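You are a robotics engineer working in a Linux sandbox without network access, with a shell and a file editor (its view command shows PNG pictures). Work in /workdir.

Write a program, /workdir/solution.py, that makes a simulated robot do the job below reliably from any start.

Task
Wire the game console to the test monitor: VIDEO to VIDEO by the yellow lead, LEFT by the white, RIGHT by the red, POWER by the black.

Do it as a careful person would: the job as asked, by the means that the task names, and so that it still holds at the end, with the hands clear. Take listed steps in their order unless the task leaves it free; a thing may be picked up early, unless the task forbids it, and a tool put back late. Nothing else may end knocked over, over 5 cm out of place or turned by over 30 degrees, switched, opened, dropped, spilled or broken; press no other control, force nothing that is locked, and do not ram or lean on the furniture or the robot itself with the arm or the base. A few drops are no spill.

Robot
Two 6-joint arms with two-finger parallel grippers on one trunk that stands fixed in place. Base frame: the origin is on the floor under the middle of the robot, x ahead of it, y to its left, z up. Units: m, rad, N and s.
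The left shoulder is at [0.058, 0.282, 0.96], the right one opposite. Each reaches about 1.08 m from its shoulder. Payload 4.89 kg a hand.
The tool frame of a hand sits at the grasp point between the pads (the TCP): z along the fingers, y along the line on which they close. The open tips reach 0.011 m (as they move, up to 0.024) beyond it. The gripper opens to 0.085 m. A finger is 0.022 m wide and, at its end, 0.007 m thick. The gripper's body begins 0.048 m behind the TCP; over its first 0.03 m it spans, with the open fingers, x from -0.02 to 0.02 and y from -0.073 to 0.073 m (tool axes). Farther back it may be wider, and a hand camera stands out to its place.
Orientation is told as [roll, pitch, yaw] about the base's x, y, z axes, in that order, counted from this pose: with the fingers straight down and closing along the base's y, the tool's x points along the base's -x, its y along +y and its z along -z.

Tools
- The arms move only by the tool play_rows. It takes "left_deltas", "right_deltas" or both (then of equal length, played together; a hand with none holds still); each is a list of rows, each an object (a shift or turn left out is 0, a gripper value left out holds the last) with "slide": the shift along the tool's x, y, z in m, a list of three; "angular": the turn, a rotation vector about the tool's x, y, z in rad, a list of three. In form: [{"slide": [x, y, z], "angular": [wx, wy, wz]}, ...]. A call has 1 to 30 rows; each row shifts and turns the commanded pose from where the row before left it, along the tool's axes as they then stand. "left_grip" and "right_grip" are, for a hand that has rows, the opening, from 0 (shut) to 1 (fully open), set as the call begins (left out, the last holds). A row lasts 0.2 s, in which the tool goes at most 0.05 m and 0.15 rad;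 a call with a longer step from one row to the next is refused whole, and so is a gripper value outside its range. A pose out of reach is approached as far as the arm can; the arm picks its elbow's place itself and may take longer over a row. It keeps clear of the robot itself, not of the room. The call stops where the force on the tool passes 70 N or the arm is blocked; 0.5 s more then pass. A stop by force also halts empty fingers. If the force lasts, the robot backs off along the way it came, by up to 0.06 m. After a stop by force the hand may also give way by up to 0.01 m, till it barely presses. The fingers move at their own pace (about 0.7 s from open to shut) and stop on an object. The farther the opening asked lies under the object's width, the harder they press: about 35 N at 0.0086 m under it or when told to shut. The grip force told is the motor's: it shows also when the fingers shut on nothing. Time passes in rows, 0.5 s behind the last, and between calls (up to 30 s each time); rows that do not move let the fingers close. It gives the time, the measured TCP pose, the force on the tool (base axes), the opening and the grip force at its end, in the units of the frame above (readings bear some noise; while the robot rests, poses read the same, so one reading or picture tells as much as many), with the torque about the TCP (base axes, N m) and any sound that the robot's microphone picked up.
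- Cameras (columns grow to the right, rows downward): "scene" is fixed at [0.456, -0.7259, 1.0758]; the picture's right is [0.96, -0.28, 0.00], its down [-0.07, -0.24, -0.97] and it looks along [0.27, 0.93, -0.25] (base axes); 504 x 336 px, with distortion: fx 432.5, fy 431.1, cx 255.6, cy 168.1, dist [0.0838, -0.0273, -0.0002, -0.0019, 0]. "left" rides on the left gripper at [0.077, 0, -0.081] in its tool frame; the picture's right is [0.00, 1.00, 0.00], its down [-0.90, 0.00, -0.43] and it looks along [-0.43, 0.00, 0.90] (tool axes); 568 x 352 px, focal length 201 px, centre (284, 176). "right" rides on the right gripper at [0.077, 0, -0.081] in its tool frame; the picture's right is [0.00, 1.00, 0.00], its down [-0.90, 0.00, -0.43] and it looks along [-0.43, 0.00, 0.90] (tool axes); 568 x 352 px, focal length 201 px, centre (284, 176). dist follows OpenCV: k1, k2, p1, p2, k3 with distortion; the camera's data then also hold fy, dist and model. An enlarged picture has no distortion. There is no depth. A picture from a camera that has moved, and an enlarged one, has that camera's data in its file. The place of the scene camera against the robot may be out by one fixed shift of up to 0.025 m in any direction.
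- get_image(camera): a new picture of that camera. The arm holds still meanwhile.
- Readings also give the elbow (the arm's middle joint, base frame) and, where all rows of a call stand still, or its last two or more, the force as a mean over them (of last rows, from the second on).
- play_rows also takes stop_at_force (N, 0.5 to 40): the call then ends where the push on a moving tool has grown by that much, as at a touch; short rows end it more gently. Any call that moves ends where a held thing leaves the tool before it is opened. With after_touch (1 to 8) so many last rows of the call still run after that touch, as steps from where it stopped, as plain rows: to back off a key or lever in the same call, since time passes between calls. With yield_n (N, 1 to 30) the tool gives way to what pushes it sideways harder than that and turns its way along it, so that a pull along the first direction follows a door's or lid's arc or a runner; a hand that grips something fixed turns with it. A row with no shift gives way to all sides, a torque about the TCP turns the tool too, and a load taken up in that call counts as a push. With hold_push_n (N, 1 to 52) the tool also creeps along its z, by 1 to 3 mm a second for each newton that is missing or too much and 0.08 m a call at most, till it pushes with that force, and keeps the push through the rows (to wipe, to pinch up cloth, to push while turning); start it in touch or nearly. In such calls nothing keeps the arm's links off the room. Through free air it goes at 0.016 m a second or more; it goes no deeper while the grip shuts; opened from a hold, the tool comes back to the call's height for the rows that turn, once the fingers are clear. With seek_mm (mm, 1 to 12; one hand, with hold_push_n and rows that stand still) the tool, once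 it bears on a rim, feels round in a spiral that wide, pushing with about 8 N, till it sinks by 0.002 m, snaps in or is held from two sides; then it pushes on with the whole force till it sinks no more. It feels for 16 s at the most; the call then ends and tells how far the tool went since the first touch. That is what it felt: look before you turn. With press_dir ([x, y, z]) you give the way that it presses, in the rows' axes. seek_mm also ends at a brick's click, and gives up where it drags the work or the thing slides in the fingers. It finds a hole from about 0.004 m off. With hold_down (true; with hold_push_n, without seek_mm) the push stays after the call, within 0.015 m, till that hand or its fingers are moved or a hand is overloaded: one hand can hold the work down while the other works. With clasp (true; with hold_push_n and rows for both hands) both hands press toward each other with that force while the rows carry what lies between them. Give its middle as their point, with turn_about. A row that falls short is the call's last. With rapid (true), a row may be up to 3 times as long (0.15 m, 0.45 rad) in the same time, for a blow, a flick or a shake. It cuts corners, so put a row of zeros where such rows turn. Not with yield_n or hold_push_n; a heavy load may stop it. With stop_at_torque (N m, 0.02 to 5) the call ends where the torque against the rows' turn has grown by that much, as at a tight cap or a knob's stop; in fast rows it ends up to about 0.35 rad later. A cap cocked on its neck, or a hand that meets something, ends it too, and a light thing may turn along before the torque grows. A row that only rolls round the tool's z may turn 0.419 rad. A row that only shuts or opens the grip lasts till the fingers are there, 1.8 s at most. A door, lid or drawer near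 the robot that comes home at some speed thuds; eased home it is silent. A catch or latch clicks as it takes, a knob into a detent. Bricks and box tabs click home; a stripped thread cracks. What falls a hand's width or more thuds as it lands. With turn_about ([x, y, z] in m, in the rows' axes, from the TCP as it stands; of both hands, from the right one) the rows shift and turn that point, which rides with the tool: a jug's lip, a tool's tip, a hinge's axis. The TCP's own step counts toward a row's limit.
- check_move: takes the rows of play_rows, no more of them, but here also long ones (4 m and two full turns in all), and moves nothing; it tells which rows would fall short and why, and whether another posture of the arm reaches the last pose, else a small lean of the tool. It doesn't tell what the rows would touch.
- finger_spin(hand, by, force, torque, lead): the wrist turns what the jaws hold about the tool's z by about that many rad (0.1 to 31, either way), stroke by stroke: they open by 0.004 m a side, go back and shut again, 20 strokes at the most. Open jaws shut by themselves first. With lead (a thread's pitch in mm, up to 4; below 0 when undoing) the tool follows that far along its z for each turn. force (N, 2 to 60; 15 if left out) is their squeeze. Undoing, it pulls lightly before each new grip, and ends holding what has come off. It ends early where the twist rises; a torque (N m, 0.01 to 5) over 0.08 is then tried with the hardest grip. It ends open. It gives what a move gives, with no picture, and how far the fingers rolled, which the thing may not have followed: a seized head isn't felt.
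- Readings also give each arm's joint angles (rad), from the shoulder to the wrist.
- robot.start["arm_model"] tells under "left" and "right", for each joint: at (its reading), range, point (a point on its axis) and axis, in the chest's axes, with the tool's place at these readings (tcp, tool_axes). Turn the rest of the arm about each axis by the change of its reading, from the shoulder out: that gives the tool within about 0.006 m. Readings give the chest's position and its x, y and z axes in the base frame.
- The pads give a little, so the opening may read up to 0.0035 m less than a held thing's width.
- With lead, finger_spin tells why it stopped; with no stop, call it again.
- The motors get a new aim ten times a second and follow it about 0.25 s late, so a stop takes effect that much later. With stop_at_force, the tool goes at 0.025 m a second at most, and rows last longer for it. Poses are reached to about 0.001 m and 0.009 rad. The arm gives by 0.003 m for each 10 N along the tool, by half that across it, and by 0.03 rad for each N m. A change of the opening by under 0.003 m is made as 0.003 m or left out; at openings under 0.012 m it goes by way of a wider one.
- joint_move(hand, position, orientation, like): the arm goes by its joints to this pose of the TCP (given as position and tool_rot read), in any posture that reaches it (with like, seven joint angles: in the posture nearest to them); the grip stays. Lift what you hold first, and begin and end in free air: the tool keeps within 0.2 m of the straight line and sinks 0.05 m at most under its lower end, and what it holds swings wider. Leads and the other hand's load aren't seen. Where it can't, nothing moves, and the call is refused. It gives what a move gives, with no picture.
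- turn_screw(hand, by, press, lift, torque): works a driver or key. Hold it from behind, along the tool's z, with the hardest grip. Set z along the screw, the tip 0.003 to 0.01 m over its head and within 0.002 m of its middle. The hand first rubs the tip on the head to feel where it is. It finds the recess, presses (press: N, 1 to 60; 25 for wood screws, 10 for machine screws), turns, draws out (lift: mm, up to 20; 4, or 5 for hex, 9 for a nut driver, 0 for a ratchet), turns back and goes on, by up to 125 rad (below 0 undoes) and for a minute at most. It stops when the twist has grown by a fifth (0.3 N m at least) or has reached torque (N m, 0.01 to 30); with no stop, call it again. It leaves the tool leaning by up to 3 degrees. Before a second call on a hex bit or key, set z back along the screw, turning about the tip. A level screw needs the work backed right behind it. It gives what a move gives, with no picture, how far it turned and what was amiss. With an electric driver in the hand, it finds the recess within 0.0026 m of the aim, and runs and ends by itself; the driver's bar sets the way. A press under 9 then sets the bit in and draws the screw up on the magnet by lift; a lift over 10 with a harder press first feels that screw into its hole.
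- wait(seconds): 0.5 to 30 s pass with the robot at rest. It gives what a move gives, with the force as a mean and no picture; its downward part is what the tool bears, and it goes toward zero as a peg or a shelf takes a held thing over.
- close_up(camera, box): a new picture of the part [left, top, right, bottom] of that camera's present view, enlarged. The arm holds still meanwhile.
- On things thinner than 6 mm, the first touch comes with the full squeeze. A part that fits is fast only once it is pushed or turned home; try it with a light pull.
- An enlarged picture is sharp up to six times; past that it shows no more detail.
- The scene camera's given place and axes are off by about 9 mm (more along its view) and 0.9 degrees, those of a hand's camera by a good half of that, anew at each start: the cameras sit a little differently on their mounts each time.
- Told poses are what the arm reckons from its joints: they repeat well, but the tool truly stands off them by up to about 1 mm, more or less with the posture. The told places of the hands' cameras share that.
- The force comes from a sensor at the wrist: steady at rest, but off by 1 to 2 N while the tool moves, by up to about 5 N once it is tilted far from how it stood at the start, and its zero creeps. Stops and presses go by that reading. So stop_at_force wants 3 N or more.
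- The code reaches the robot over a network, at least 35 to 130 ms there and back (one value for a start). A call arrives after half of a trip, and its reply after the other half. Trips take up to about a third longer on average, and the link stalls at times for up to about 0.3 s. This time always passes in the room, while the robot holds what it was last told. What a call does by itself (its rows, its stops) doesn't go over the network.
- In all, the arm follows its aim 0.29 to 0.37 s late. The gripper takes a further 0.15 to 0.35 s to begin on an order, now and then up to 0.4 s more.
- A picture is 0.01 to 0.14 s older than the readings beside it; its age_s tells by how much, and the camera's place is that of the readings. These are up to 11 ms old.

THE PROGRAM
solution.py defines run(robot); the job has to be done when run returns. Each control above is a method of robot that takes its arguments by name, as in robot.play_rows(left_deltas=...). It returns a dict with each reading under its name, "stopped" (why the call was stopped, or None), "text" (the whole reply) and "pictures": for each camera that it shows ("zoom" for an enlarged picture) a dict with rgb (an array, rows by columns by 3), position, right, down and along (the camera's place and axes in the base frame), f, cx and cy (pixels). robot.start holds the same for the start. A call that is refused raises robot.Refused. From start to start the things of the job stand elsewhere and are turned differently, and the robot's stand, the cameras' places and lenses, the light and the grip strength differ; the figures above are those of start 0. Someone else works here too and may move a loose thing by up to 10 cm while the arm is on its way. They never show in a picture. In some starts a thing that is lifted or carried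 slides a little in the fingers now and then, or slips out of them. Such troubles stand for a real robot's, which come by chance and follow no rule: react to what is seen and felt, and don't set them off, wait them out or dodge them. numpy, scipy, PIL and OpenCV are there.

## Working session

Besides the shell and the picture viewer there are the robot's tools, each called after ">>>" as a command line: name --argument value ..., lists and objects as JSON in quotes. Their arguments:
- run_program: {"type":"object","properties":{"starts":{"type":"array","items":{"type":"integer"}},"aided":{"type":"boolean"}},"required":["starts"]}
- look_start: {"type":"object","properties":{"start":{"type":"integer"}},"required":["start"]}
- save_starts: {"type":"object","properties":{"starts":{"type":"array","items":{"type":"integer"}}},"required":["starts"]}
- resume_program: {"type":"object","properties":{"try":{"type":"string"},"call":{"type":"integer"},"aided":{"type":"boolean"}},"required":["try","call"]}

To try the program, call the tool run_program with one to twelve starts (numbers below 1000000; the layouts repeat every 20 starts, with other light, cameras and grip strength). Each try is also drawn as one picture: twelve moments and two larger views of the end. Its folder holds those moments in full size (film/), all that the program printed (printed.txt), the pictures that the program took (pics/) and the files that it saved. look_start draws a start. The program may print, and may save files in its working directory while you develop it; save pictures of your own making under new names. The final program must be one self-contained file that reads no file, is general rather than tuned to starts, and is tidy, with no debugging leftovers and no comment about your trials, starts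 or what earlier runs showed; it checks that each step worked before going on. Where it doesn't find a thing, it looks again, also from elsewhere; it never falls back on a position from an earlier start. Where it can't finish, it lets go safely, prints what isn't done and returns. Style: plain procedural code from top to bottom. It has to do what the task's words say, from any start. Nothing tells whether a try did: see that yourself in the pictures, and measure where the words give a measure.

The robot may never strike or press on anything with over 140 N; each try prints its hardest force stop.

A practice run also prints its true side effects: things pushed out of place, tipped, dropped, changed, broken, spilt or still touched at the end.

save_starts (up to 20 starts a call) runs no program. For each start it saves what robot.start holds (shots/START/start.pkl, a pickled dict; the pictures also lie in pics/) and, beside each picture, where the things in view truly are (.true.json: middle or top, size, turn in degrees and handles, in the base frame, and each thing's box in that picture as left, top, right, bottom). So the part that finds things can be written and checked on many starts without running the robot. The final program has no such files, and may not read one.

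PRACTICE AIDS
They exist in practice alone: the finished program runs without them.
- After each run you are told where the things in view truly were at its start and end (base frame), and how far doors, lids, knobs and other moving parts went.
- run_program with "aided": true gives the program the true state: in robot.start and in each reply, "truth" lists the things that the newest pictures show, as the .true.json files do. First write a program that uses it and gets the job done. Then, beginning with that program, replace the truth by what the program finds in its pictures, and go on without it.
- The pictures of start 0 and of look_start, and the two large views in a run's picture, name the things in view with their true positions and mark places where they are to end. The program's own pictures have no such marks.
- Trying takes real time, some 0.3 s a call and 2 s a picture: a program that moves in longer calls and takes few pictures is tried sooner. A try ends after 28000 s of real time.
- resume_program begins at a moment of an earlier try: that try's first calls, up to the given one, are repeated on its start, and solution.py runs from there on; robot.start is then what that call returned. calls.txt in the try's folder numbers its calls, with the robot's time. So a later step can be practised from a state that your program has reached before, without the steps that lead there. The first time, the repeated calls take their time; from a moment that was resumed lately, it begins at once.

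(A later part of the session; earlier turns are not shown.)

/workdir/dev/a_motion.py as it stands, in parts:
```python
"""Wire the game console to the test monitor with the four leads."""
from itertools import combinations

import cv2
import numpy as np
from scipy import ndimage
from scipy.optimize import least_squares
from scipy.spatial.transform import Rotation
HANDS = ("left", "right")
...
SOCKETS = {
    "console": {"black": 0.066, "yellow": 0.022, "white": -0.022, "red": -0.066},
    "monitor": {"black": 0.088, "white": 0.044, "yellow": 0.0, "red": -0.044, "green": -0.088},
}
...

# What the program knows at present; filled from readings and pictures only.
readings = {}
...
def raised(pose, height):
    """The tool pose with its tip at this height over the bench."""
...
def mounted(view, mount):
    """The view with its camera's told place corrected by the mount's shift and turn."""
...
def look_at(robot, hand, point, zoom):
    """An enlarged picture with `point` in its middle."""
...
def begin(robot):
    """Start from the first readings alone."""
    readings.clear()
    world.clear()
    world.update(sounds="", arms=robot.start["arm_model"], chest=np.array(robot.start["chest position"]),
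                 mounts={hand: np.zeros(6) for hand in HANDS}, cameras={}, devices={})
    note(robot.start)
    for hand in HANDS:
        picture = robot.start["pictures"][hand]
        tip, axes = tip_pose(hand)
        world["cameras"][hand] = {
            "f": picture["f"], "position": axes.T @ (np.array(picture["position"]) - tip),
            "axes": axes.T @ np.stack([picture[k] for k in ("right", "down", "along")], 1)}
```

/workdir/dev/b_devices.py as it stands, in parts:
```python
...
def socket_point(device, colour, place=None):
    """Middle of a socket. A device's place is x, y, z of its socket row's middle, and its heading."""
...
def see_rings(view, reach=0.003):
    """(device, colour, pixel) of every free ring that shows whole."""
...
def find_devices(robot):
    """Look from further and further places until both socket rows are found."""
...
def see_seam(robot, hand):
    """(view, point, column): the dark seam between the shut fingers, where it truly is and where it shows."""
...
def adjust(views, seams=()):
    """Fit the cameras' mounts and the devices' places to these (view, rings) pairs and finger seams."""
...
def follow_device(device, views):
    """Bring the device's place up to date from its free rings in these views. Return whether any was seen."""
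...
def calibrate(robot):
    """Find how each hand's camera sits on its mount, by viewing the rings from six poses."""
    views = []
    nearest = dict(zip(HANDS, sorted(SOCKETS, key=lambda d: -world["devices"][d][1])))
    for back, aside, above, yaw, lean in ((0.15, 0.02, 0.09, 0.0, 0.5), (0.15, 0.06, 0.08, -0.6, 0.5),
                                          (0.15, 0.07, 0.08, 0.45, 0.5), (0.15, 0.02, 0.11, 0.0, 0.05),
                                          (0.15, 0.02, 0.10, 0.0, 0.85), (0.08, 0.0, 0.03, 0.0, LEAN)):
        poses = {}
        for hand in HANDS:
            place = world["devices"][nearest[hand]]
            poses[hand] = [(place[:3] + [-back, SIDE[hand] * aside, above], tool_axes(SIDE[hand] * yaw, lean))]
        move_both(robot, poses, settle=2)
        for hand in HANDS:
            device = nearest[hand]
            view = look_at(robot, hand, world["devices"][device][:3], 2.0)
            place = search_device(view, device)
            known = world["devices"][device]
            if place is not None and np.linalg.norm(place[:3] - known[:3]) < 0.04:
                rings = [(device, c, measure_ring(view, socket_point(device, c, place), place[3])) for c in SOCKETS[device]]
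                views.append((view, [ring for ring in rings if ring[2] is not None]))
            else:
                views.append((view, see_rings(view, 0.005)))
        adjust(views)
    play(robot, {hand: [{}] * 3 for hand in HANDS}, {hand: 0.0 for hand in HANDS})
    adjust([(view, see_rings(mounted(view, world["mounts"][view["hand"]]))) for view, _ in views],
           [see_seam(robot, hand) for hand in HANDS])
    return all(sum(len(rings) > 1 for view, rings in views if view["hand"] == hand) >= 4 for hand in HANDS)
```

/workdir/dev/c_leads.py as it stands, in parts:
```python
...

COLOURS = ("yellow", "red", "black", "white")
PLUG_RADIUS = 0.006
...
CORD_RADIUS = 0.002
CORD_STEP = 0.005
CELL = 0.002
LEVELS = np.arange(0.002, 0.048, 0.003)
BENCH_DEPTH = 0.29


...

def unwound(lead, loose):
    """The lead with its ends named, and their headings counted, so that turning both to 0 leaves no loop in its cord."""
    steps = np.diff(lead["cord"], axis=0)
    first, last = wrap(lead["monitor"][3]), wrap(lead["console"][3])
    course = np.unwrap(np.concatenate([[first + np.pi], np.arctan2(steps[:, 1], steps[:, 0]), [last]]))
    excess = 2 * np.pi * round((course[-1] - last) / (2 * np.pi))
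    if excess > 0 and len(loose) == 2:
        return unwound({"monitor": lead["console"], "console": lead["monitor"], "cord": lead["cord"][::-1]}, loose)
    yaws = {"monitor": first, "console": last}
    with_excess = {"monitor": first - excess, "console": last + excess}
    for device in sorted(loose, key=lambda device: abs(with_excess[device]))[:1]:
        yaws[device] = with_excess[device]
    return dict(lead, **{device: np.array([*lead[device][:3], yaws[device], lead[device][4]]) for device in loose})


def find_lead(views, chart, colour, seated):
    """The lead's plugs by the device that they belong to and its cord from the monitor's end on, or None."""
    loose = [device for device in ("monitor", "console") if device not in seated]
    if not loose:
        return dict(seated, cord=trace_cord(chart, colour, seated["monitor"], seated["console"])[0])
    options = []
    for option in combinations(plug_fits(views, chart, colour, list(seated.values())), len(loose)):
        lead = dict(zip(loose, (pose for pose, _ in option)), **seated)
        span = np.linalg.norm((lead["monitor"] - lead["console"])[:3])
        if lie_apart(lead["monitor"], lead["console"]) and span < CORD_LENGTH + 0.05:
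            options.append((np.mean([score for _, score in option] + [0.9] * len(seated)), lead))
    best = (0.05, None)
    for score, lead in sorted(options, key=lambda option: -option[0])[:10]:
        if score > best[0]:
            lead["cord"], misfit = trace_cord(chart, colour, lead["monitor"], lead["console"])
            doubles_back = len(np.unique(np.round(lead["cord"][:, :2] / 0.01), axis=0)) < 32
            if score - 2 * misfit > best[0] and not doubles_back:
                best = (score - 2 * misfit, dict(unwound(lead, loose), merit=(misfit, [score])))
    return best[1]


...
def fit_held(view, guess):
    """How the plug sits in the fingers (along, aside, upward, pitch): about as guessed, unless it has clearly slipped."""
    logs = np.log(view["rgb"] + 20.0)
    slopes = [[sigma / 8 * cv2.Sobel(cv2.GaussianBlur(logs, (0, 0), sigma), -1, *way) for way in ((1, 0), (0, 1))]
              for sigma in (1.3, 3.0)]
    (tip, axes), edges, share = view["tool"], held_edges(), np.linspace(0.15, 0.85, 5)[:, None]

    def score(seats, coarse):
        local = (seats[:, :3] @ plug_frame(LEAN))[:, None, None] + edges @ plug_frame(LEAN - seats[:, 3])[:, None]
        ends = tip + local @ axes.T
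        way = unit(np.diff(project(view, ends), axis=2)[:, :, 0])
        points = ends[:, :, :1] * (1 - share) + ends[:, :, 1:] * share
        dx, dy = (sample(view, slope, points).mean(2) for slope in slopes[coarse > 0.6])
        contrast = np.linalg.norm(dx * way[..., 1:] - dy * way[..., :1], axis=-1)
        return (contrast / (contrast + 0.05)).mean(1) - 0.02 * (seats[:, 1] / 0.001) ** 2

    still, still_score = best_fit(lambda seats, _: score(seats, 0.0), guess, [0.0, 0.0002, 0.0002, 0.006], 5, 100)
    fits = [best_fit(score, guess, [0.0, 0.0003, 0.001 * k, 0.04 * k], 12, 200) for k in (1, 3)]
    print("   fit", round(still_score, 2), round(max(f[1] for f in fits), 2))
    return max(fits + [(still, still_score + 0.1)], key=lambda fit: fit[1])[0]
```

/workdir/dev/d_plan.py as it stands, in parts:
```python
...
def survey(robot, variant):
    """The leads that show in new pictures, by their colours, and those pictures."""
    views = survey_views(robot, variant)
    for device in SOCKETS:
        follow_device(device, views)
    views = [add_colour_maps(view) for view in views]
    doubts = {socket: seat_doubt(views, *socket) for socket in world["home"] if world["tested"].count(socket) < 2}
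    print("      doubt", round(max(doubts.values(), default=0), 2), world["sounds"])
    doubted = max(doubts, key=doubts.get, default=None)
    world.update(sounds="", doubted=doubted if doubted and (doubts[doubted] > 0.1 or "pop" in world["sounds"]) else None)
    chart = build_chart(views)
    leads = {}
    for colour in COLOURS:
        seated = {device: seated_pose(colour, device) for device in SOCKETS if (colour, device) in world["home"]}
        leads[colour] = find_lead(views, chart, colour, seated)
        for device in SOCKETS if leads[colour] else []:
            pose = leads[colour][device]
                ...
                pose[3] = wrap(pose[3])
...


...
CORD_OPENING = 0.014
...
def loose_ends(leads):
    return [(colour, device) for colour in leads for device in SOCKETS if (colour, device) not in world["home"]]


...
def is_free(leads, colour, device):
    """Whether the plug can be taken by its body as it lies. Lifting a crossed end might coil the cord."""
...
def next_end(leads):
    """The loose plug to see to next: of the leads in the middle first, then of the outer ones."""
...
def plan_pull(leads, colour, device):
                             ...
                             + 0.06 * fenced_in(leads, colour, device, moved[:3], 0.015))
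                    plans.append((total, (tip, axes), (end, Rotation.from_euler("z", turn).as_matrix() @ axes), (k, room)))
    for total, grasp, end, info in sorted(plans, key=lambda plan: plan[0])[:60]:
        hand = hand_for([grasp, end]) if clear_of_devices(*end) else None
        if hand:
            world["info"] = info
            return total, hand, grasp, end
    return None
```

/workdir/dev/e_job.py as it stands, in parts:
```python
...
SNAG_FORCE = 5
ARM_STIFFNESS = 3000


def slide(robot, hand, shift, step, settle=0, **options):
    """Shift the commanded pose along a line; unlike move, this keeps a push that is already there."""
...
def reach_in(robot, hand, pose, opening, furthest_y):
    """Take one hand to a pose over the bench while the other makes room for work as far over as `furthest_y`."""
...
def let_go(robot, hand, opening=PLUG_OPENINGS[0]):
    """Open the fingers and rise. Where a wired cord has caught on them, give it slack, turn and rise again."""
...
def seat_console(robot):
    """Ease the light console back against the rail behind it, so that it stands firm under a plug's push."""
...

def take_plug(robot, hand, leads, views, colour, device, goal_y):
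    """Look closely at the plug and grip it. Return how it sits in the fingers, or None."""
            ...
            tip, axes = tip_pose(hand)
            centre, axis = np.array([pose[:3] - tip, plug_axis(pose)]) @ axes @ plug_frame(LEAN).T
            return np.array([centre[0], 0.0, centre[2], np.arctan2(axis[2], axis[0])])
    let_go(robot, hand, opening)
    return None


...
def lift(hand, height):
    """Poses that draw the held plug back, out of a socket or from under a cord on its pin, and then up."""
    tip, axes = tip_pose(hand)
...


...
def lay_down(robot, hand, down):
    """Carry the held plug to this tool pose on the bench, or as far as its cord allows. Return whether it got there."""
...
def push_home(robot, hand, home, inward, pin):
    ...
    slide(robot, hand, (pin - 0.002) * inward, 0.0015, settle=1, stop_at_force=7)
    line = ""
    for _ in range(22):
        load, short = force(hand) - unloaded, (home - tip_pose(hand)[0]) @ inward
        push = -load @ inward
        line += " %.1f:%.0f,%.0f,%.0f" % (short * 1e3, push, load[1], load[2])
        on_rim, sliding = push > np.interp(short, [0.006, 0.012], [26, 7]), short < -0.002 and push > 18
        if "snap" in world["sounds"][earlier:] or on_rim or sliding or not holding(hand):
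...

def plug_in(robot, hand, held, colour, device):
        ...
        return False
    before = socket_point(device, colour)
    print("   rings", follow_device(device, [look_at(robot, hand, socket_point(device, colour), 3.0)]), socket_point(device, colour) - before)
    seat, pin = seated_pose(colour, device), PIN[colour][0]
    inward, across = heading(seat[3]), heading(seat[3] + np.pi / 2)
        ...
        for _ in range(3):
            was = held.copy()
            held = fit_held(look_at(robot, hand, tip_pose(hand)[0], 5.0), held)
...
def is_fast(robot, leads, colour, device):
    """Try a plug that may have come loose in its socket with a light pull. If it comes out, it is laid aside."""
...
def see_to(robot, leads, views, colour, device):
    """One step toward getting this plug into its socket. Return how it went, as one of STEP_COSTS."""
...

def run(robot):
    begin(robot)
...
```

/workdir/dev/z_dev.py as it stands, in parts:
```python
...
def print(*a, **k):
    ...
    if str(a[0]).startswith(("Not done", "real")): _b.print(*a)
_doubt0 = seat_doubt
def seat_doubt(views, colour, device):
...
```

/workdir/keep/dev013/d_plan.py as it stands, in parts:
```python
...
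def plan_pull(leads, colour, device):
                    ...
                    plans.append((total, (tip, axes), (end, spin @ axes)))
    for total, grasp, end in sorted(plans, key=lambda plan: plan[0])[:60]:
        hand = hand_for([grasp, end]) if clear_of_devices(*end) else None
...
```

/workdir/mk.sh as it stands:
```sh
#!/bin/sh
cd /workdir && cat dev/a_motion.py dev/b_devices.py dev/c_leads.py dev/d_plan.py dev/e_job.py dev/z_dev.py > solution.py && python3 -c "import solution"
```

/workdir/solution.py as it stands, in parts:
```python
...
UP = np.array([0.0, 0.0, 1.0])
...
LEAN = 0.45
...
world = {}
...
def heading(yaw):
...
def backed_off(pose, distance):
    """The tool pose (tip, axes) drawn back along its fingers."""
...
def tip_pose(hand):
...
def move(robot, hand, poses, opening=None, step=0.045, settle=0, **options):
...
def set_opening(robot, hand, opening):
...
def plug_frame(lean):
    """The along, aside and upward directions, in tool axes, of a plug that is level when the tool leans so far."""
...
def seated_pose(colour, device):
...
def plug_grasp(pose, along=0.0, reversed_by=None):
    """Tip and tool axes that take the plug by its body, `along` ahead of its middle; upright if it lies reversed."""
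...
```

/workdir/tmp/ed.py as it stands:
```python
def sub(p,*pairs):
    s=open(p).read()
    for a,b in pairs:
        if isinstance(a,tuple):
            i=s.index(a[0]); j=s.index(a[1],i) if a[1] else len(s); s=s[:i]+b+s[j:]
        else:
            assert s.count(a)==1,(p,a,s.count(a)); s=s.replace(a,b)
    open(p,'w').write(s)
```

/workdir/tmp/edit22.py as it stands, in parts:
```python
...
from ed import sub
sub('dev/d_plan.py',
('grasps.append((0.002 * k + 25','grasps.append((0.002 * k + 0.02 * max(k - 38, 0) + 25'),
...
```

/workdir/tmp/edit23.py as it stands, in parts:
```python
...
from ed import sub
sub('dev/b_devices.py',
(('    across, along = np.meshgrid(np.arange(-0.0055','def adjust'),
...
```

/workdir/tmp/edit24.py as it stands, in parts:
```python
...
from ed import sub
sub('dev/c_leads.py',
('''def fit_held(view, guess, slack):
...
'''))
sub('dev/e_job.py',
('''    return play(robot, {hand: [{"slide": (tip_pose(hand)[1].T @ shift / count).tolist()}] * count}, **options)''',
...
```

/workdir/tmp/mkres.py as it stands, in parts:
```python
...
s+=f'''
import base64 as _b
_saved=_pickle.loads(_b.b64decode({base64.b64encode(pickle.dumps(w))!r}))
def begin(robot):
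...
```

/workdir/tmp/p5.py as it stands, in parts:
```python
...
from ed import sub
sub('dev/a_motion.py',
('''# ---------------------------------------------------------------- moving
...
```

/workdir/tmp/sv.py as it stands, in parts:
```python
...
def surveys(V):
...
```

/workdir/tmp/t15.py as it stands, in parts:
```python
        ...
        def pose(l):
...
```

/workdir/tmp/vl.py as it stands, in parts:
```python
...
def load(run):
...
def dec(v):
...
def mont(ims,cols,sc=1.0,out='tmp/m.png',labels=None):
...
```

View /workdir/tmp/m.png

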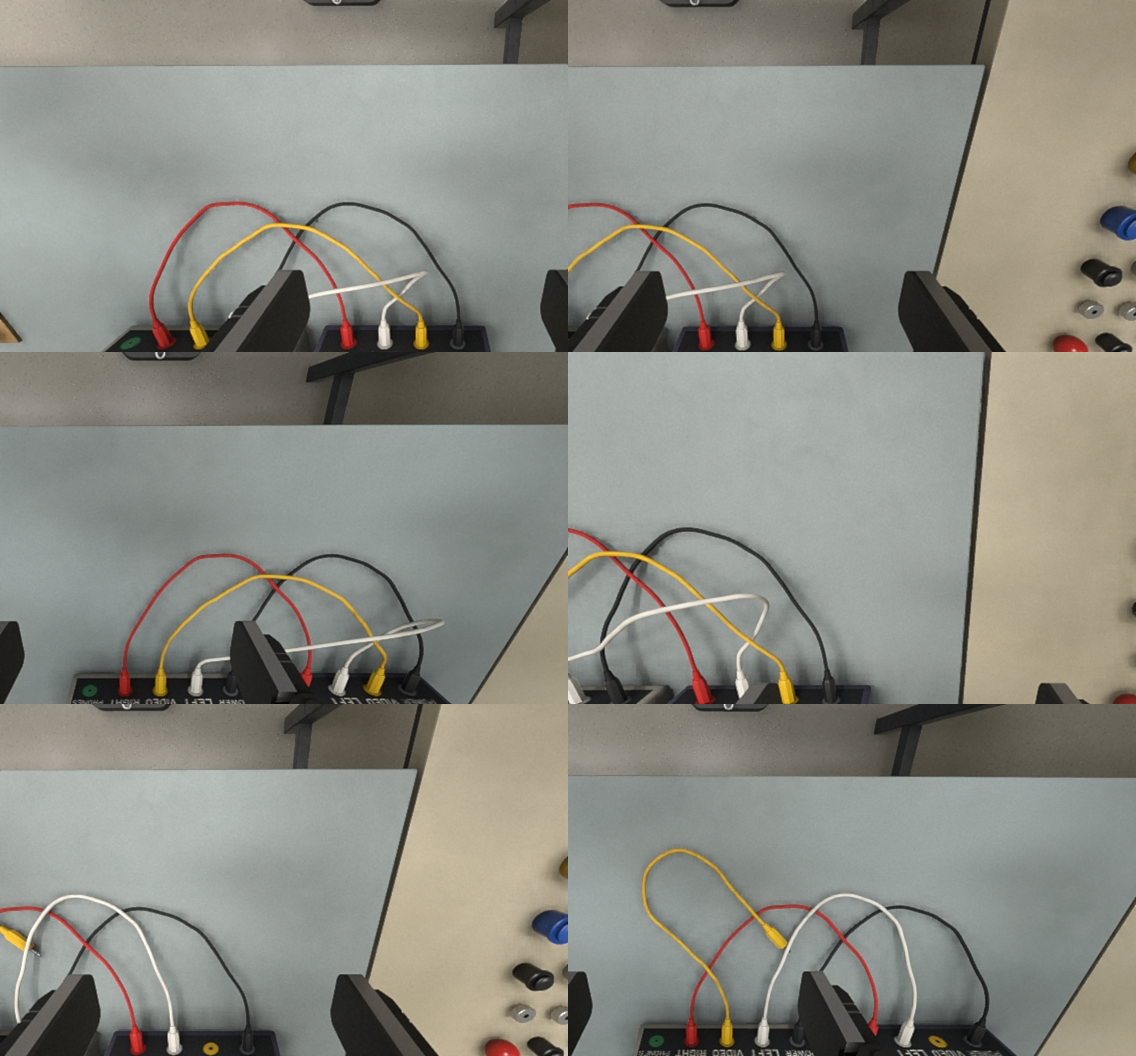

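```bash
cd /workdir && python3 - <<'E'
import sys; sys.path.insert(0,'tmp')
from sv import *
V=load('runs/018_start306'); S=surveys(V)
ids=range(S[-3][-1]+1,S[-2][0])
print([(i,V[i][0]) for i in ids])
ims=[dec(V[i][1])['rgb'].astype(np.uint8) for i in ids]
mont(ims,2)
E
sed -n 355,386p runs/018_start306/calls.log | cut -c1-230
```

```text
[(151, 'take_plug/see_to'), (152, 'plug_in/see_to'), (153, 'plug_in/see_to'), (154, 'plug_in/see_to'), (155, 'plug_in/see_to')]
355 t=None v=145 close_up look_at<survey_views<survey {}
356 t=None v=146 close_up look_at<survey_views<survey {}
357 t=562.9 v=147 play_rows move_both<survey_views<survey {'left_deltas': 5, 'left_grip': 1.0, 'right_deltas': 5, 'right_grip': 1.0} | left [0.5602, 0.3576, 0.9491] [-0.002, 0.0, 0.0] F[-0.4, -0.2, 0.1] o0.0851 | right [0.5604, -0
358 t=None v=147 close_up look_at<survey_views<survey {}
359 t=None v=148 close_up look_at<survey_views<survey {}
360 t=None v=149 close_up look_at<survey_views<survey {}
361 t=None v=150 close_up look_at<survey_views<survey {}
362 t=569.0 v=151 play_rows move_both<reach_in<take_plug<see_to {'left_deltas': 10, 'left_grip': 0.206, 'right_deltas': 10} | left [0.5432, -0.0028, 0.8003] [0.0, -0.442, 0.754] F[-0.5, 0.6, 0.3] o0.017 | right [0.4994, -0.38, 0.9
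363 t=None v=151 close_up look_at<take_plug<see_to {}
364 t=570.6 v=152 play_rows take_plug<see_to {'left_deltas': 2} | left [0.5572, 0.0098, 0.7607] [0.002, -0.45, 0.747] F[-0.6, -0.1, -0.1] o0.017 
365 t=572.2 v=152 play_rows take_plug<see_to {'stop_at_force': 6, 'left_deltas': 4} | left [0.5621, 0.0153, 0.7456] [0.0, -0.45, 0.747] F[-0.7, 0.1, 0.5] o0.017 
366 t=574.2 v=152 play_rows set_opening<take_plug<see_to {'left_deltas': 3, 'left_grip': 0.0} | left [0.562, 0.0153, 0.7454] [0.0, -0.452, 0.749] F[-0.7, -0.1, 2.9] o0.0118 
367 t=585.4 v=152 play_rows draw_along<plug_in<see_to {'stop_at_force': 5, 'left_deltas': 11} | left [0.6262, 0.1906, 0.8162] [-0.003, -0.449, -0.004] F[-0.7, 0.2, 0.4] o0.0118 
368 t=None v=152 close_up look_at<plug_in<see_to {}
369 t=None v=153 close_up look_at<plug_in<see_to {}
370 t=588.6 v=154 play_rows plug_in<see_to {'left_deltas': 6} | left [0.6612, 0.2297, 0.7738] [-0.002, -0.469, -0.005] F[-1.2, 0.4, 0.7] o0.0118 
371 t=None v=154 close_up look_at<plug_in<see_to {}
372 t=590.4 v=155 play_rows plug_in<see_to {'left_deltas': 3} | left [0.6606, 0.2303, 0.7733] [0.005, -0.482, -0.009] F[-0.8, 0.5, 0.5] o0.0118 
373 t=None v=155 close_up look_at<plug_in<see_to {}
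374 t=593.5 v=156 play_rows slide<push_home<plug_in<see_to {'stop_at_force': 7, 'left_deltas': 10} | left [0.6716, 0.2301, 0.7729] [0.005, -0.48, -0.007] F[1.6, 0.4, 0.9] o0.0118 stopped in row 10 (left hand): the force on the too
375 t=594.7 v=156 play_rows slide<push_home<plug_in<see_to {'left_deltas': 2} | left [0.6715, 0.2301, 0.7729] [0.007, -0.476, -0.005] F[-3.9, 1.7, 1.3] o0.0118 
376 t=595.9 v=156 play_rows slide<push_home<plug_in<see_to {'left_deltas': 2} | left [0.6727, 0.2299, 0.7729] [0.005, -0.475, -0.007] F[-3.9, 0.7, 0.9] o0.0118 
377 t=597.1 v=156 play_rows slide<push_home<plug_in<see_to {'left_deltas': 2} | left [0.6734, 0.2301, 0.7731] [0.005, -0.475, -0.009] F[-5.5, 0.5, 1.0] o0.0118 
378 t=598.2 v=156 play_rows slide<push_home<plug_in<see_to {'left_deltas': 2} | left [0.6741, 0.2301, 0.773] [0.007, -0.471, -0.007] F[-8.7, 1.0, 1.2] o0.0118 
379 t=599.4 v=156 play_rows slide<push_home<plug_in<see_to {'left_deltas': 2} | left [0.6747, 0.2301, 0.7731] [0.007, -0.47, -0.005] F[-11.9, 2.2, 1.7] o0.0118 
380 t=600.6 v=156 play_rows slide<push_home<plug_in<see_to {'left_deltas': 2} | left [0.6751, 0.2301, 0.7732] [0.005, -0.468, -0.008] F[-13.6, 0.4, 2.1] o0.0118 
381 t=601.8 v=156 play_rows slide<push_home<plug_in<see_to {'left_deltas': 2} | left [0.6759, 0.2303, 0.7733] [0.007, -0.466, -0.009] F[-16.8, 1.0, 2.5] o0.0118 
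382 t=603.0 v=156 play_rows slide<push_home<plug_in<see_to {'left_deltas': 2} | left [0.6795, 0.2302, 0.7731] [0.005, -0.47, -0.009] F[-9.2, 0.0, 1.8] o0.0118 heard: snap
383 t=604.5 v=156 play_rows slide<push_home<plug_in<see_to {'stop_at_force': 7, 'left_deltas': 4} | left [0.6796, 0.2302, 0.773] [0.005, -0.473, -0.005] F[-1.6, 1.2, -0.8] o0.0118 stopped in row 4 (left hand): the force on the too
384 t=605.4 v=156 play_rows slide<ease_off<plug_in<see_to {'left_deltas': 1} | left [0.6797, 0.2303, 0.7731] [0.002, -0.471, -0.009] F[-1.8, -1.4, -1.7] o0.0118 
385 t=607.2 v=156 play_rows set_opening<let_go<see_to {'left_deltas': 3, 'left_grip': 0.259} | left [0.68, 0.2305, 0.7738] [0.007, -0.476, -0.01] F[-1.0, -0.2, 0.1] o0.0215 
386 t=610.0 v=156 play_rows let_go<see_to {'stop_at_force': 5, 'left_deltas': 2} | left [0.6566, 0.2293, 0.8165] [0.005, -0.473, -0.01] F[-0.3, -3.3, -2.8] o0.0211 
```

View /workdir/tmp/m.png

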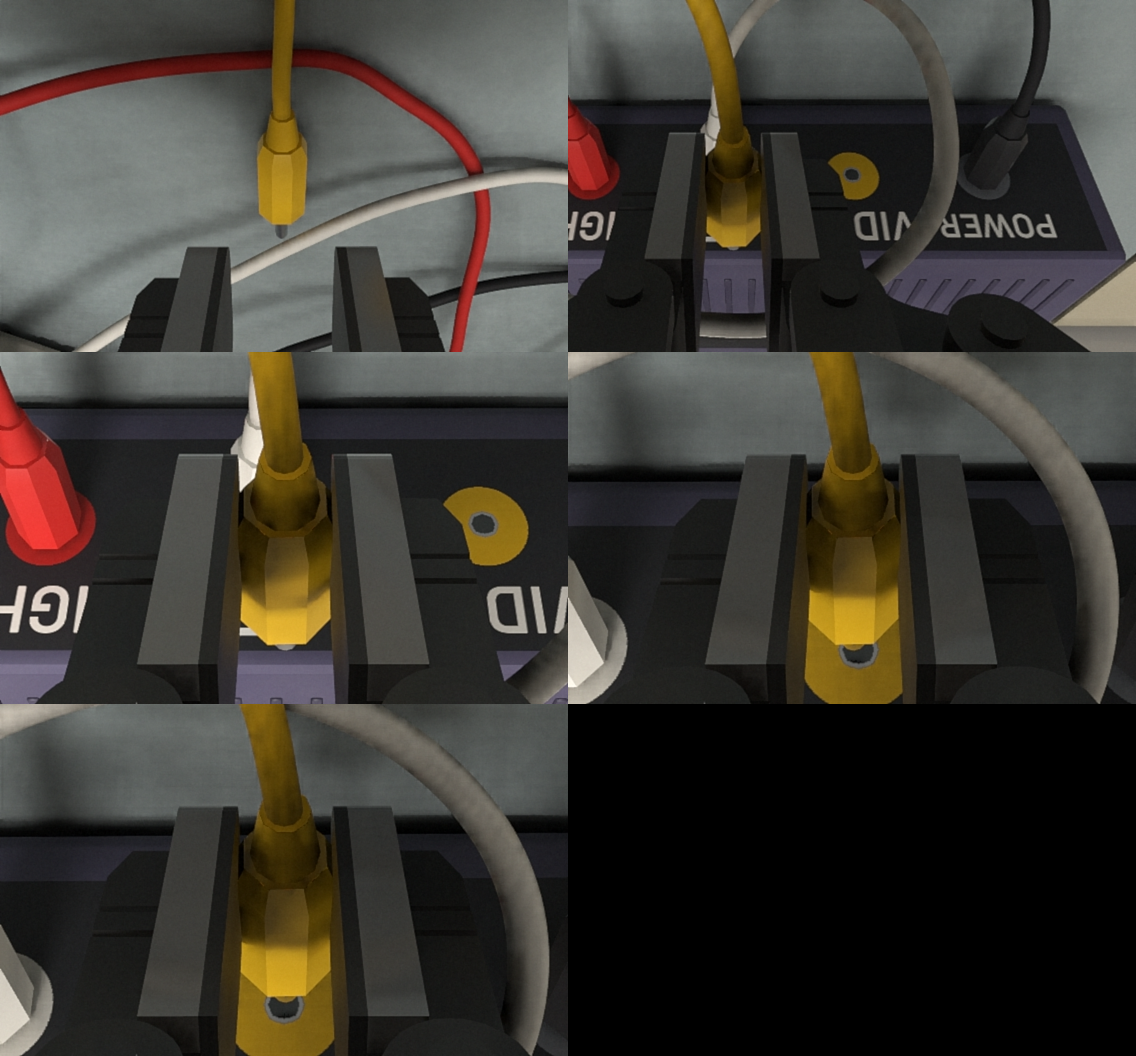

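```bash
cd /workdir && python3 - <<'E'
import sys; sys.path.insert(0,'tmp')
from ed import sub
sub('dev/e_job.py',
('''def take_plug(''','''def draw_from_under(robot, hand, pose, beads):
    """Draw the held plug back along the bench until no cord lies over its pin, since the pin would lift that cord."""
    ahead, aside, above = Rotation.from_euler("z", -pose[3]).apply(beads[:, :3] - pose[:3]).T
    nearest = ahead[(np.abs(aside) < 0.012) & (ahead > 0.01) & (above > 0)].min(initial=1.0)
    if nearest < 0.034:
        print("   from under", nearest)
        slide(robot, hand, (nearest - 0.038) * heading(pose[3]) + 0.002 * UP, 0.008, stop_at_force=SNAG_FORCE)


def take_plug('''),
('''@ axes @ plug_frame(LEAN).T
''','''@ axes @ plug_frame(LEAN).T
            draw_from_under(robot, hand, pose, beads)
'''),
('''    """Poses that draw the held plug back, out of a socket or from under a cord on its pin, and then up."""''',
'''    """Poses that draw the held plug back, out of its socket if it is in one, and then up."""'''))
sub('dev/z_dev.py',(('_doubt0 = seat_doubt',None),''))
E
sed -i 's/^import base64 as _b$/import base64 as _b64/; s/_pickle.loads(_b.b64decode/_pickle.loads(_b64.b64decode/' tmp/mkres.py
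python3 tmp/mkres.py runs/018_start306 11; cat >> solution.py <<'E'
_survey = survey; _k = [0]
def survey(robot, variant):
    if len(world["home"]) == 8 and not _k[0]:
        _k[0] = 1
        seat = seated_pose("red", "monitor"); grasp = plug_grasp(seat, -0.004)
        reach_in(robot, "right", backed_off(grasp, 0.06), 0.022, seat[1])
        move(robot, "right", [grasp], step=0.01, stop_at_force=5)
        set_opening(robot, "right", 0.0)
        slide(robot, "right", -0.008 * heading(seat[3]), 0.001, settle=2)
        print("SABOTAGE", world["sounds"], tip_pose("right")[0] - grasp[0])
        let_go(robot, "right"); world["sounds"] = ""
    return _survey(robot, variant)
E
python3 -c "import solution"
```

```text
call 351
```

>>> resume_program --try "018_start306" --call 351

```text
start 306: the program ran to its end; ended at 769 s after 131 calls; force stops 0; side effects: none; picture: runs/019_start306/film.png
truly, at the start (base frame, m): white lead middle [0.517, 0.327, 0.743]; white plug middle [0.637, 0.302, 0.746], turned -117.0 degrees; white plug middle [0.602, 0.246, 0.746], turned -117.0 degrees; black lead middle [0.489, 0.101, 0.743]; black plug middle [0.599, 0.15, 0.746], turned -81.0 degrees; black plug middle [0.603, 0.084, 0.746], turned -81.0 degrees; red lead middle [0.525, -0.027, 0.743]; red plug middle [0.625, 0.041, 0.746], turned -73.0 degrees; red plug middle [0.644, -0.024, 0.746], turned -71.0 degrees; yellow lead middle [0.525, -0.053, 0.745]; yellow plug middle [0.65, -0.081, 0.746], turned -114.0 degrees; yellow plug middle [0.603, -0.133, 0.746], turned -116.0 degrees; game console middle [0.757, 0.21, 0.772], turned -92.0 degrees; test monitor middle [0.765, -0.035, 0.847], turned -90.0 degrees; black arcade button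 middle [0.61, 0.596, 0.755], turned -90.0 degrees; blue arcade button middle [0.547, 0.594, 0.755], turned -90.0 degrees
truly, at the end (base frame, m): white lead middle [0.58, 0.096, 0.757]; white plug middle [0.689, 0.186, 0.774], turned -90.0 degrees; white plug middle [0.689, 0.009, 0.774], turned -90.0 degrees; black lead middle [0.586, 0.163, 0.756]; black plug middle [0.687, 0.274, 0.774], turned -89.0 degrees; black plug middle [0.686, 0.053, 0.774], turned -91.0 degrees; red lead middle [0.586, 0.034, 0.757]; red plug middle [0.689, 0.142, 0.774], turned -90.0 degrees; red plug middle [0.689, -0.079, 0.774], turned -90.0 degrees; yellow lead middle [0.594, 0.099, 0.763]; yellow plug middle [0.689, 0.23, 0.774], turned -90.0 degrees; yellow plug middle [0.689, -0.035, 0.774], turned -90.0 degrees; test monitor middle [0.765, -0.035, 0.847], turned -90.0 degrees; contact rubber middle [0.639, -0.354, 0.756], turned -90.0 degrees; blue arcade button middle [0.547, 0.594, 0.755], turned -90.0 degrees; game console middle [0.766, 0.208, 0.772], turned -90.0 degrees
real 370 cpu 14
```

```bash
cd /workdir && grep -vE "fit|held" runs/019_start306/debug.txt | cut -c1-200; ./mk.sh
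```

```text
      doubt -0.05 
survey 7 yC lost: [] -> ('yellow', 'console')
   direct left [ 0.5664  0.0192  0.7463  0.7526 -0.026 ] [0.485  0.1249 0.7455 0.9    0.    ]
   close look [ 0.5669  0.0188  0.7458  0.7485 -0.0289] 0.99
   from under 0.011552198330555395
   rings False [0. 0. 0.]
   push  9.0:-3,1,0 9.3:-1,0,0 8.2:2,2,1 7.4:4,0,1 6.5:8,0,1 6.0:10,1,1 5.5:12,2,1 4.7:15,0,2 1.1:8,1,1  heard: snap then 0.8
SABOTAGE  heard: snap [-0.0073  0.     -0.0003]
      doubt 0.18 
survey 8  lost: [] -> None
   pull test 8.842457932538842e-05 [ 0.5 -0.1 -0.1] 
   pull test 0.00010954312051501678 [ 2.9 -0.8 -0.3] 
   pull test 0.00010954312051501678 [ 3.1 -0.8  0. ] 
   pull test -0.0008908277677867506 [ 3.2 -1.8  0.1] 
   pull test -0.003097331222184463 [-1.1 -2.3 -0.4]  heard: pop
   pull test -0.0031757039803958294 [ 0.1 -0.6 -0.6]  heard: pop
      doubt -0.09  heard: pop
survey 7 rM lost: [] -> ('red', 'monitor')
   pull test 0.0007089616627109356 [ 3.2 -0.5 -0.4] 
   pull test 0.0007089616627109356 [ 3.1 -0.7 -0.2] 
   pull test 0.0007941043928942108 [ 6.5  0.9 -0.3] 
   pressed again 0.0007828176698102089 [-10.1   1.5   1.9] 
      doubt -0.07 
survey 7 rM lost: [] -> ('red', 'monitor')
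   direct right [ 0.5169 -0.0704  0.7459 -0.9189  0.025 ] [ 0.5002 -0.0181  0.7455 -0.9     0.    ]
   close look [ 0.517  -0.0704  0.7455 -0.9141 -0.0068] 1.0
   rings True [-0.0007  0.0003  0.    ]
   push  7.9:3,2,0 7.4:5,2,1 6.4:6,-1,1 5.8:9,-1,2 5.2:12,0,2 4.5:14,-2,1 0.9:8,0,-1  heard: snap then 0.4
      doubt -0.09  heard: snap
survey 8  lost: [] -> None
real 370 cpu 14
```

```bash
cd /workdir && cat tmp/t19.py; cat tmp/vl.py; grep -h "close look" runs/01[0348]_*/debug.txt runs/01[03]_*/printed.txt 2>/dev/null | awk '{print $NF}' | sort -n | uniq -c | head; grep -h "cord seen" runs/01[48]_*/debug.txt | sort | uniq -c
```

```text
import sys,glob; sys.path.insert(0,'tmp')
from sv import *
import copy, sv
for run in sorted(sum((glob.glob(a) for a in sys.argv[1:]),[])):
    V=[]
    with open(run+'/views.pkl','rb') as fh:
        while True:
            V.append(pickle.load(fh))
            if V[-1][0].startswith('seat_console'): break
    ks=[k for k,(t,_,_) in enumerate(V) if t.startswith('see_seam')]
    world.clear(); world.update(copy.deepcopy(V[ks[0]][2]))
    views=[dec(v) for t,v,_ in V if t.startswith('calibrate')]
    views=[(v,see_rings(mounted(v,world['mounts'][v['hand']]))) for v in views]
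    seams=[];o=[]
    for k in ks:
        v=dec(V[k][1]); sv.tip_pose=lambda h:v['tool']; sv.look_at=lambda *a:v
        s=see_seam(None,v['hand']); seams.append(s)
        tip,axes=v['tool']
        across, along = np.meshgrid(np.linspace(-0.01, 0.01, 201), np.linspace(-0.02, -0.006, 15))
        points = tip + np.stack([np.full_like(across, 0.011), across, along], -1) @ axes.T
        p=ndimage.gaussian_filter1d(sample(v, v["rgb"], points).mean((0, 2)), 5, mode="nearest"); c=np.minimum(p[:-50],p[50:])-p[25:-25]; j=c.argmax()
        o.append(f"{(j-75)/10:5.1f}mm c {c[j]:4.0f}/{np.delete(c,range(max(j-15,0),min(j+15,151))).max():3.0f}")
    z0=world['devices']['monitor'][2]
    adjust(views,seams)
    res=[np.abs(np.mean([px-project(mounted(v,world['mounts'][v['hand']]),socket_point(d,c)) for d,c,px in R],0)).max() for v,R in views if R]
    print(run[5:],*o,'z',round(z0,4),round(V[-1][2]['devices']['monitor'][2],4),round(world['devices']['monitor'][2],4),'res',round(max(res),1),'dx',[round(1e3*(world['mounts'][h][0]-V[-1][2]['mounts'][h][0]),1) for h in HANDS])
import pickle, cv2, numpy as np
def load(run):
    out=[]
    with open(run+'/views.pkl','rb') as fh:
        while True:
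            try: tag,v,w=pickle.load(fh)
            except EOFError: break
            out.append((tag,v,w))
    return out
def dec(v):
    return dict(v,rgb=cv2.imdecode(v['rgb'],1).astype(np.float32))
def mont(ims,cols,sc=1.0,out='tmp/m.png',labels=None):
    h=max(i.shape[0] for i in ims); w=max(i.shape[1] for i in ims); o=[]
    for k,i in enumerate(ims):
        c=np.zeros((h,w,3),np.uint8); i=np.clip(i,0,255).astype(np.uint8)
        c[:i.shape[0],:i.shape[1]]=i[...,::-1] if i.ndim==3 else i[...,None]
        if sc!=1: c=cv2.resize(c,None,fx=sc,fy=sc,interpolation=cv2.INTER_AREA if sc<1 else cv2.INTER_CUBIC)
        if labels: cv2.putText(c,str(labels[k]),(3,14),0,0.5,(0,255,0),1)
        o.append(c)
    while len(o)%cols: o.append(np.zeros_like(o[0]))
    cv2.imwrite(out,np.vstack([np.hstack(o[i:i+cols]) for i in range(0,len(o),cols)]))
if __name__=='__main__':
    import sys
    V=load(sys.argv[1]); ids=[int(a) for a in sys.argv[4:]]
    mont([dec(V[i][1])['rgb'] for i in ids],int(sys.argv[2]),float(sys.argv[3]),labels=ids)
      1 -0.03
      2 -0.01
      1 0.01
      3 0.03
      4 0.04
      1 0.05
      4 0.07
      1 0.08
      1 0.1
      1 0.11
     47    cord seen 1.0
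```

```bash
cd /workdir && grep -H "close look" runs/01[48]_*/debug.txt | awk '$NF<0.5' | cut -c1-140; cat > tmp/t20.py <<'E'
import sys,glob; sys.path.insert(0,'tmp')
from sv import *
import copy
for run in sorted(sum((glob.glob(a) for a in sys.argv[1:]),[])):
    V=[]
    with open(run+'/views.pkl','rb') as fh:
        while True:
            V.append(pickle.load(fh))
            if V[-1][0].startswith('seat_console'): break
    ks=[k for k,(t,_,_) in enumerate(V) if t.startswith('see_seam')]
    world.clear(); world.update(copy.deepcopy(V[ks[0]][2]))
    views=[dec(v) for t,v,_ in V if t.startswith('calibrate')]
    print(run[5:],[[len(see_rings(mounted(v,world['mounts'][h]))) for v in views if v['hand']==h] for h in HANDS], sum(t.startswith('find_dev') for t,_,_ in V))
E
python3 tmp/t20.py 'runs/01[348]_*'
```

```text
runs/014_start202/debug.txt:   close look [ 0.6186  0.0874  0.7469 -0.4302  0.0435] 0.34
runs/014_start202/debug.txt:   close look [ 0.5306  0.0198  0.7461 -0.4496 -0.0009] -0.03
runs/014_start202/debug.txt:   close look [ 0.5248  0.0377  0.7466 -0.6844  0.    ] 0.05
runs/014_start202/debug.txt:   close look [ 0.5262  0.1221  0.747   1.3859 -0.0109] 0.07
runs/014_start202/debug.txt:   close look [ 0.5266  0.0399  0.7466 -0.7365  0.0008] 0.07
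runs/014_start202/debug.txt:   close look [ 0.5711  0.0909  0.7481  0.8441 -0.1136] 0.03
runs/014_start202/debug.txt:   close look [ 0.5713  0.0905  0.7479  0.8444 -0.1033] 0.04
runs/014_start202/debug.txt:   close look [ 0.5416  0.1248  0.7464 -0.2579  0.0002] 0.01
runs/014_start202/debug.txt:   close look [0.5704 0.0721 0.7459 0.9775 0.0039] 0.1
runs/014_start202/debug.txt:   close look [ 0.5699  0.073   0.7463  0.9793 -0.0001] 0.03
runs/014_start202/debug.txt:   close look [ 0.5436  0.125   0.747  -0.4128  0.0144] 0.45
runs/014_start202/debug.txt:   close look [0.5534 0.0518 0.7465 0.9685 0.0004] 0.04
runs/014_start202/debug.txt:   close look [0.5538 0.0508 0.7462 0.969  0.002 ] 0.07
runs/014_start202/debug.txt:   close look [0.5314 0.0897 0.7461 0.0787 0.0019] 0.16
runs/014_start202/debug.txt:   close look [0.5311 0.0909 0.7456 0.1201 0.0012] -0.01
runs/014_start202/debug.txt:   close look [ 0.487   0.0471  0.7465 -0.2228  0.001 ] -0.01
runs/014_start202/debug.txt:   close look [0.5352 0.0342 0.7466 1.0919 0.0024] 0.03
runs/014_start202/debug.txt:   close look [0.5354 0.0332 0.7465 1.0888 0.0014] 0.07
013_start111 [[6, 6, 4, 5, 6, 4], [6, 6, 5, 5, 6, 3]] 2
013_start112 [[5, 6, 4, 4, 5, 3], [6, 7, 5, 5, 6, 3]] 2
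013_start114 [[6, 6, 4, 5, 6, 4], [6, 5, 5, 5, 6, 3]] 2
013_start115 [[5, 6, 4, 4, 5, 4], [6, 6, 5, 5, 6, 3]] 2
013_start117 [[5, 5, 4, 5, 5, 4], [6, 6, 5, 5, 6, 3]] 2
013_start119 [[6, 6, 4, 5, 6, 4], [6, 6, 5, 5, 6, 3]] 2
013_start120 [[6, 7, 4, 4, 5, 4], [6, 7, 5, 6, 6, 3]] 2
013_start123 [[5, 6, 4, 4, 5, 4], [6, 6, 5, 5, 6, 3]] 2
013_start125 [[5, 6, 4, 5, 6, 3], [6, 5, 5, 5, 6, 3]] 2
013_start126 [[6, 5, 4, 5, 6, 3], [6, 6, 5, 5, 6, 3]] 2
013_start128 [[6, 5, 4, 6, 6, 4], [6, 6, 5, 5, 6, 3]] 2
013_start130 [[6, 6, 4, 4, 6, 4], [6, 6, 5, 5, 6, 3]] 2
014_start201 [[6, 6, 4, 5, 6, 4], [6, 6, 5, 5, 6, 3]] 2
014_start202 [[5, 5, 4, 5, 6, 4], [6, 6, 5, 5, 6, 3]] 2
014_start204 [[6, 6, 4, 5, 6, 4], [6, 6, 5, 5, 6, 3]] 2
014_start207 [[5, 5, 4, 5, 6, 4], [6, 6, 5, 5, 5, 3]] 2
014_start209 [[6, 6, 4, 4, 5, 4], [6, 6, 5, 5, 6, 3]] 2
014_start213 [[5, 5, 4, 5, 5, 4], [6, 6, 5, 5, 6, 3]] 2
014_start216 [[5, 6, 4, 4, 5, 4], [6, 6, 5, 5, 6, 3]] 2
014_start218 [[6, 5, 4, 5, 6, 4], [6, 5, 5, 5, 6, 3]] 2
014_start220 [[6, 5, 4, 5, 6, 3], [6, 6, 5, 5, 6, 3]] 2
014_start225 [[5, 7, 4, 4, 5, 4], [6, 6, 5, 5, 6, 3]] 2
014_start226 [[6, 6, 4, 5, 6, 4], [6, 6, 5, 5, 6, 3]] 2
014_start228 [[5, 5, 4, 4, 5, 3], [6, 6, 5, 5, 6, 3]] 2
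018_start300 [[6, 5, 4, 5, 5, 3], [6, 6, 5, 5, 6, 3]] 2
018_start302 [[6, 5, 4, 4, 6, 4], [6, 6, 5, 5, 6, 3]] 2
018_start303 [[5, 6, 4, 4, 5, 4], [7, 6, 5, 5, 6, 3]] 2
018_start305 [[5, 5, 4, 5, 6, 4], [6, 5, 5, 5, 6, 3]] 2
018_start306 [[6, 7, 4, 4, 6, 4], [6, 5, 5, 5, 6, 3]] 2
018_start308 [[5, 6, 4, 4, 6, 3], [6, 6, 5, 5, 6, 3]] 2
```

```bash
cd /workdir && python3 - <<'E'
import sys,re; sys.path.insert(0,'tmp')
from ed import sub
sub('dev/a_motion.py',
('''"""Wire the game console to the test monitor with the four leads."""
''','''"""Wire the game console to the test monitor with the four leads.

The hands' cameras find the two socket rows and are calibrated on them. Then, round by round, the bench is surveyed,
every lead is traced from plug to plug, and one step is taken: a plug is pushed home, laid down within the other hand's
reach, or drawn to a free place by its cord. A plug counts as home once it has snapped in and the pictures agree.
"""
'''),
('''    world.update(sounds="", arms=robot.start["arm_model"], chest=np.array(robot.start["chest position"]),
                 mounts={hand: np.zeros(6) for hand in HANDS}, cameras={}, devices={})
''','''    world.update(arms=robot.start["arm_model"], chest=np.array(robot.start["chest position"]), cameras={},
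                 sounds="", home=set(), tested=[], caught=False, steps={end: [] for end in ENDS})
'''),
('''# What the program knows at present''','''# The leads. A plug's pose is x, y, z of its body's middle, its heading and its pitch; a pin has a length.
COLOURS = ("yellow", "red", "black", "white")
ENDS = [(colour, device) for colour in COLOURS for device in SOCKETS]
PLUG_RADIUS = 0.006
NOSE = 0.014
TAIL = -0.022
PIN_LENGTH = {"yellow": 0.015, "red": 0.015, "white": 0.015, "black": 0.010}
CORD_LENGTH = 0.38
CORD_RADIUS = 0.002
BENCH_DEPTH = 0.29

# What the program knows at present'''),
('its heading and its pitch; a pin has a length.','its heading and its pitch.'))
sub('dev/c_leads.py',
(('COLOURS = (','CORD_STEP = '),''),
('BENCH_DEPTH = 0.29\n',''),
('dict(unwound(lead, loose), merit=(misfit, [score]))','unwound(lead, loose)'),
('''    print("   fit", round(still_score, 2), round(max(f[1] for f in fits), 2))\n''',''))
sub('dev/b_devices.py',
('''    """Find how each hand's camera sits on its mount, by viewing the rings from six poses."""''',
'''    """Find how each hand's camera sits on its mount, by viewing the rings from six poses. Return whether they agree."""'''),
(('''    adjust([(view, see_rings(mounted''',None),'''    views = [(view, see_rings(mounted(view, world["mounts"][view["hand"]]))) for view, _ in views]
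    adjust(views, [see_seam(robot, hand) for hand in HANDS])
    return all(sum(len(rings) > 1 for view, rings in views if view["hand"] == hand) >= 5 for hand in HANDS)


def set_up(robot):
    """Find the devices and calibrate the cameras on them, afresh if need be. Return whether that worked."""
    for _ in range(3):
        world.update(devices={}, mounts={hand: np.zeros(6) for hand in HANDS})
        if find_devices(robot) and calibrate(robot):
            return True
    return False


'''))
sub('dev/d_plan.py',
(''', (end, Rotation.from_euler("z", turn).as_matrix() @ axes), (k, room)))''',''', (end, Rotation.from_euler("z", turn).as_matrix() @ axes)))'''),
('for total, grasp, end, info in','for total, grasp, end in'),
('''            world["info"] = info\n''',''),
('''    world.update(sounds="", doubted=doubted if doubted and (doubts[doubted] > 0.1 or "pop" in world["sounds"]) else None)
''','''    world["doubted"] = doubted if doubted and (doubts[doubted] > 0.1 or "pop" in world["sounds"]) else None
    world["sounds"] = ""
'''),
('''    return [(colour, device) for colour in leads for device in SOCKETS if (colour, device) not in world["home"]]''',
'''    return [end for end in ENDS if end[0] in leads and end not in world["home"]]'''))
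sub('dev/e_job.py',
('''    before = socket_point(device, colour)
    print("   rings", follow_device(device, [look_at(robot, hand, socket_point(device, colour), 3.0)]), socket_point(device, colour) - before)
''','''    before = socket_point(device, colour)  # DEBUG
    follow_device(device, [look_at(robot, hand, socket_point(device, colour), 3.0)])
    print("   rings", socket_point(device, colour) - before)
'''),
('PIN[colour][0]','PIN_LENGTH[colour]'),
('was = held.copy()','was = held.copy()  # DEBUG'),
('    line = ""\n','    line = ""  # DEBUG\n'),
('load[1], load[2])\n','load[1], load[2])  # DEBUG\n'),
(('def run(robot):',None),'''def wire_leads(robot):
    """Survey and take one step, until all plugs are home. Return what stood in the way, or None."""
    seat_console(robot)
    variant = 0
    for _ in range(MOST_ROUNDS):
        if world["caught"]:
            return "a cord is caught on the fingers, so the arms stay where they are"
        leads, views = survey(robot, variant)
        end = next_end(leads)
        print("survey", len(world["home"]), " ".join(c[0] + d[0].upper() + "?"[is_free(leads, c, d):] for c, d in loose_ends(leads)), "lost:", [c for c in COLOURS if c not in leads], "->", end)
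        world["leads"] = leads  # DEBUG
        if world["doubted"]:
            world["tested"].append(world["doubted"])
            if not is_fast(robot, leads, *world["doubted"]):
                world["home"].remove(world["doubted"])
        elif len(world["home"]) == len(ENDS):
            return None
        elif world["devices"]["console"][0] < world["rail"] - 0.005:
            seat_console(robot)
        elif end is None:
            variant += 1
        else:
            world["steps"][end].append(see_to(robot, leads, views, *end))
            variant += world["steps"][end][-1] in ("missed", "not pulled")
    return None if len(world["home"]) == len(ENDS) else "a lead couldn't be found, freed or pushed home"


def put_down(robot):
    """Lay down whatever plug or cord the hands hold, and rise."""
    for hand in HANDS:
        if readings[hand + "_opening"] < CORD_OPENING - 0.001:
            lay_down(robot, hand, raised(lift(hand, 0.0)[1], PLUG_RADIUS))
        let_go(robot, hand)


def run(robot):
    begin(robot)
    if not set_up(robot):
        print("Not done: the sockets of the console and the monitor weren't found, so no lead is wired.")
        return
    try:
        trouble = wire_leads(robot)
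    except robot.Refused as refusal:
        trouble = f"the robot refused a move ({refusal})"
        put_down(robot)
    if trouble:
        print(f"Not done: {trouble}.")
    for colour, device in ENDS:
        if (colour, device) not in world["home"]:
            print(f"Not done: the {colour} lead isn't plugged into the {device}.")
'''),
('ARM_STIFFNESS = 3000\n','ARM_STIFFNESS = 3000\nMOST_ROUNDS = 40\n'))
E
cat > tmp/final.py <<'E'
# python3 tmp/final.py: solution.py without the wrapper and the debug lines
import re
s=''.join(open(f'/workdir/dev/{n}.py').read().rstrip('\n')+'\n\n\n' for n in ('a_motion','b_devices','c_leads','d_plan','e_job')).rstrip('\n')+'\n'
L=[l for l in s.split('\n') if not l.endswith('# DEBUG') and not (re.match(r'\s*print\(',l) and 'Not done' not in l)]
open('/workdir/solution.py','w').write('\n'.join(L))
E
python3 tmp/final.py && python3 -c "import solution" && awk 'length>120{print FILENAME": "FNR": "length": "$0}' solution.py; python3 -m pyflakes solution.py 2>&1 | head; wc -l solution.py
```

```text
solution.py: 280: 124:         profiles = sample(view, view["rgb"], panel_points(centre, yaw, spokes[:, :1] * radii, spokes[:, 1:] * radii)).max(2)
solution.py: 303: 122:         blobs[colour] = [m for m, s in zip(middles[1:], stats[1:]) if s[4] > 20 and s[2] < 2.5 * s[3] and s[3] < 2 * s[2]]
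solution.py: 378: 121:             errors += [(project(view, socket_point(d, c, places[d])) - pixel) * 300 / view["f"] for d, c, pixel in rings]
solution.py: 410: 128:     grids = [np.mgrid[-0.12:0.12:0.003, -0.12:0.12:0.003, yaw:yaw + 1].reshape(3, -1).T for yaw in np.arange(-0.45, 0.46, 0.06)]
solution.py: 426: 125:             (project(view, socket_point(device, colour, moved)) - pixel) * 300 / view["f"] for view, colour, pixel in rings])
solution.py: 458: 124:                 rings = [(device, c, measure_ring(view, socket_point(device, c, place), place[3])) for c in SOCKETS[device]]
solution.py: 571: 122:             warp = dict(M=lens @ view["axes"].T @ plane, dsize=shape[::-1], flags=cv2.INTER_LINEAR | cv2.WARP_INVERSE_MAP)
solution.py: 677: 124:     return best_fit(score, guess, [shift, shift, min(1.5 * shift, 0.003), turn, min(turn, 0.12)]) if views else (guess, 0.0)
solution.py: 751: 121:     """The lead with its ends named, and their headings counted, so that turning both to 0 leaves no loop in its cord."""
solution.py: 808: 122:     """How the plug sits in the fingers (along, aside, upward, pitch): about as guessed, unless it has clearly slipped."""
solution.py: 1156: 126:     return play(robot, {hand: [{"slide": (tip_pose(hand)[1].T @ shift / count).tolist()}] * count + [{}] * settle}, **options)
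solution.py: 1405: 126:     moved = lay_down(robot, hand, plug_grasp(rest, 0.0, reversed_by)) if relay else plug_in(robot, hand, held, colour, device)
python3.13: No module named pyflakes
1461 solution.py
```

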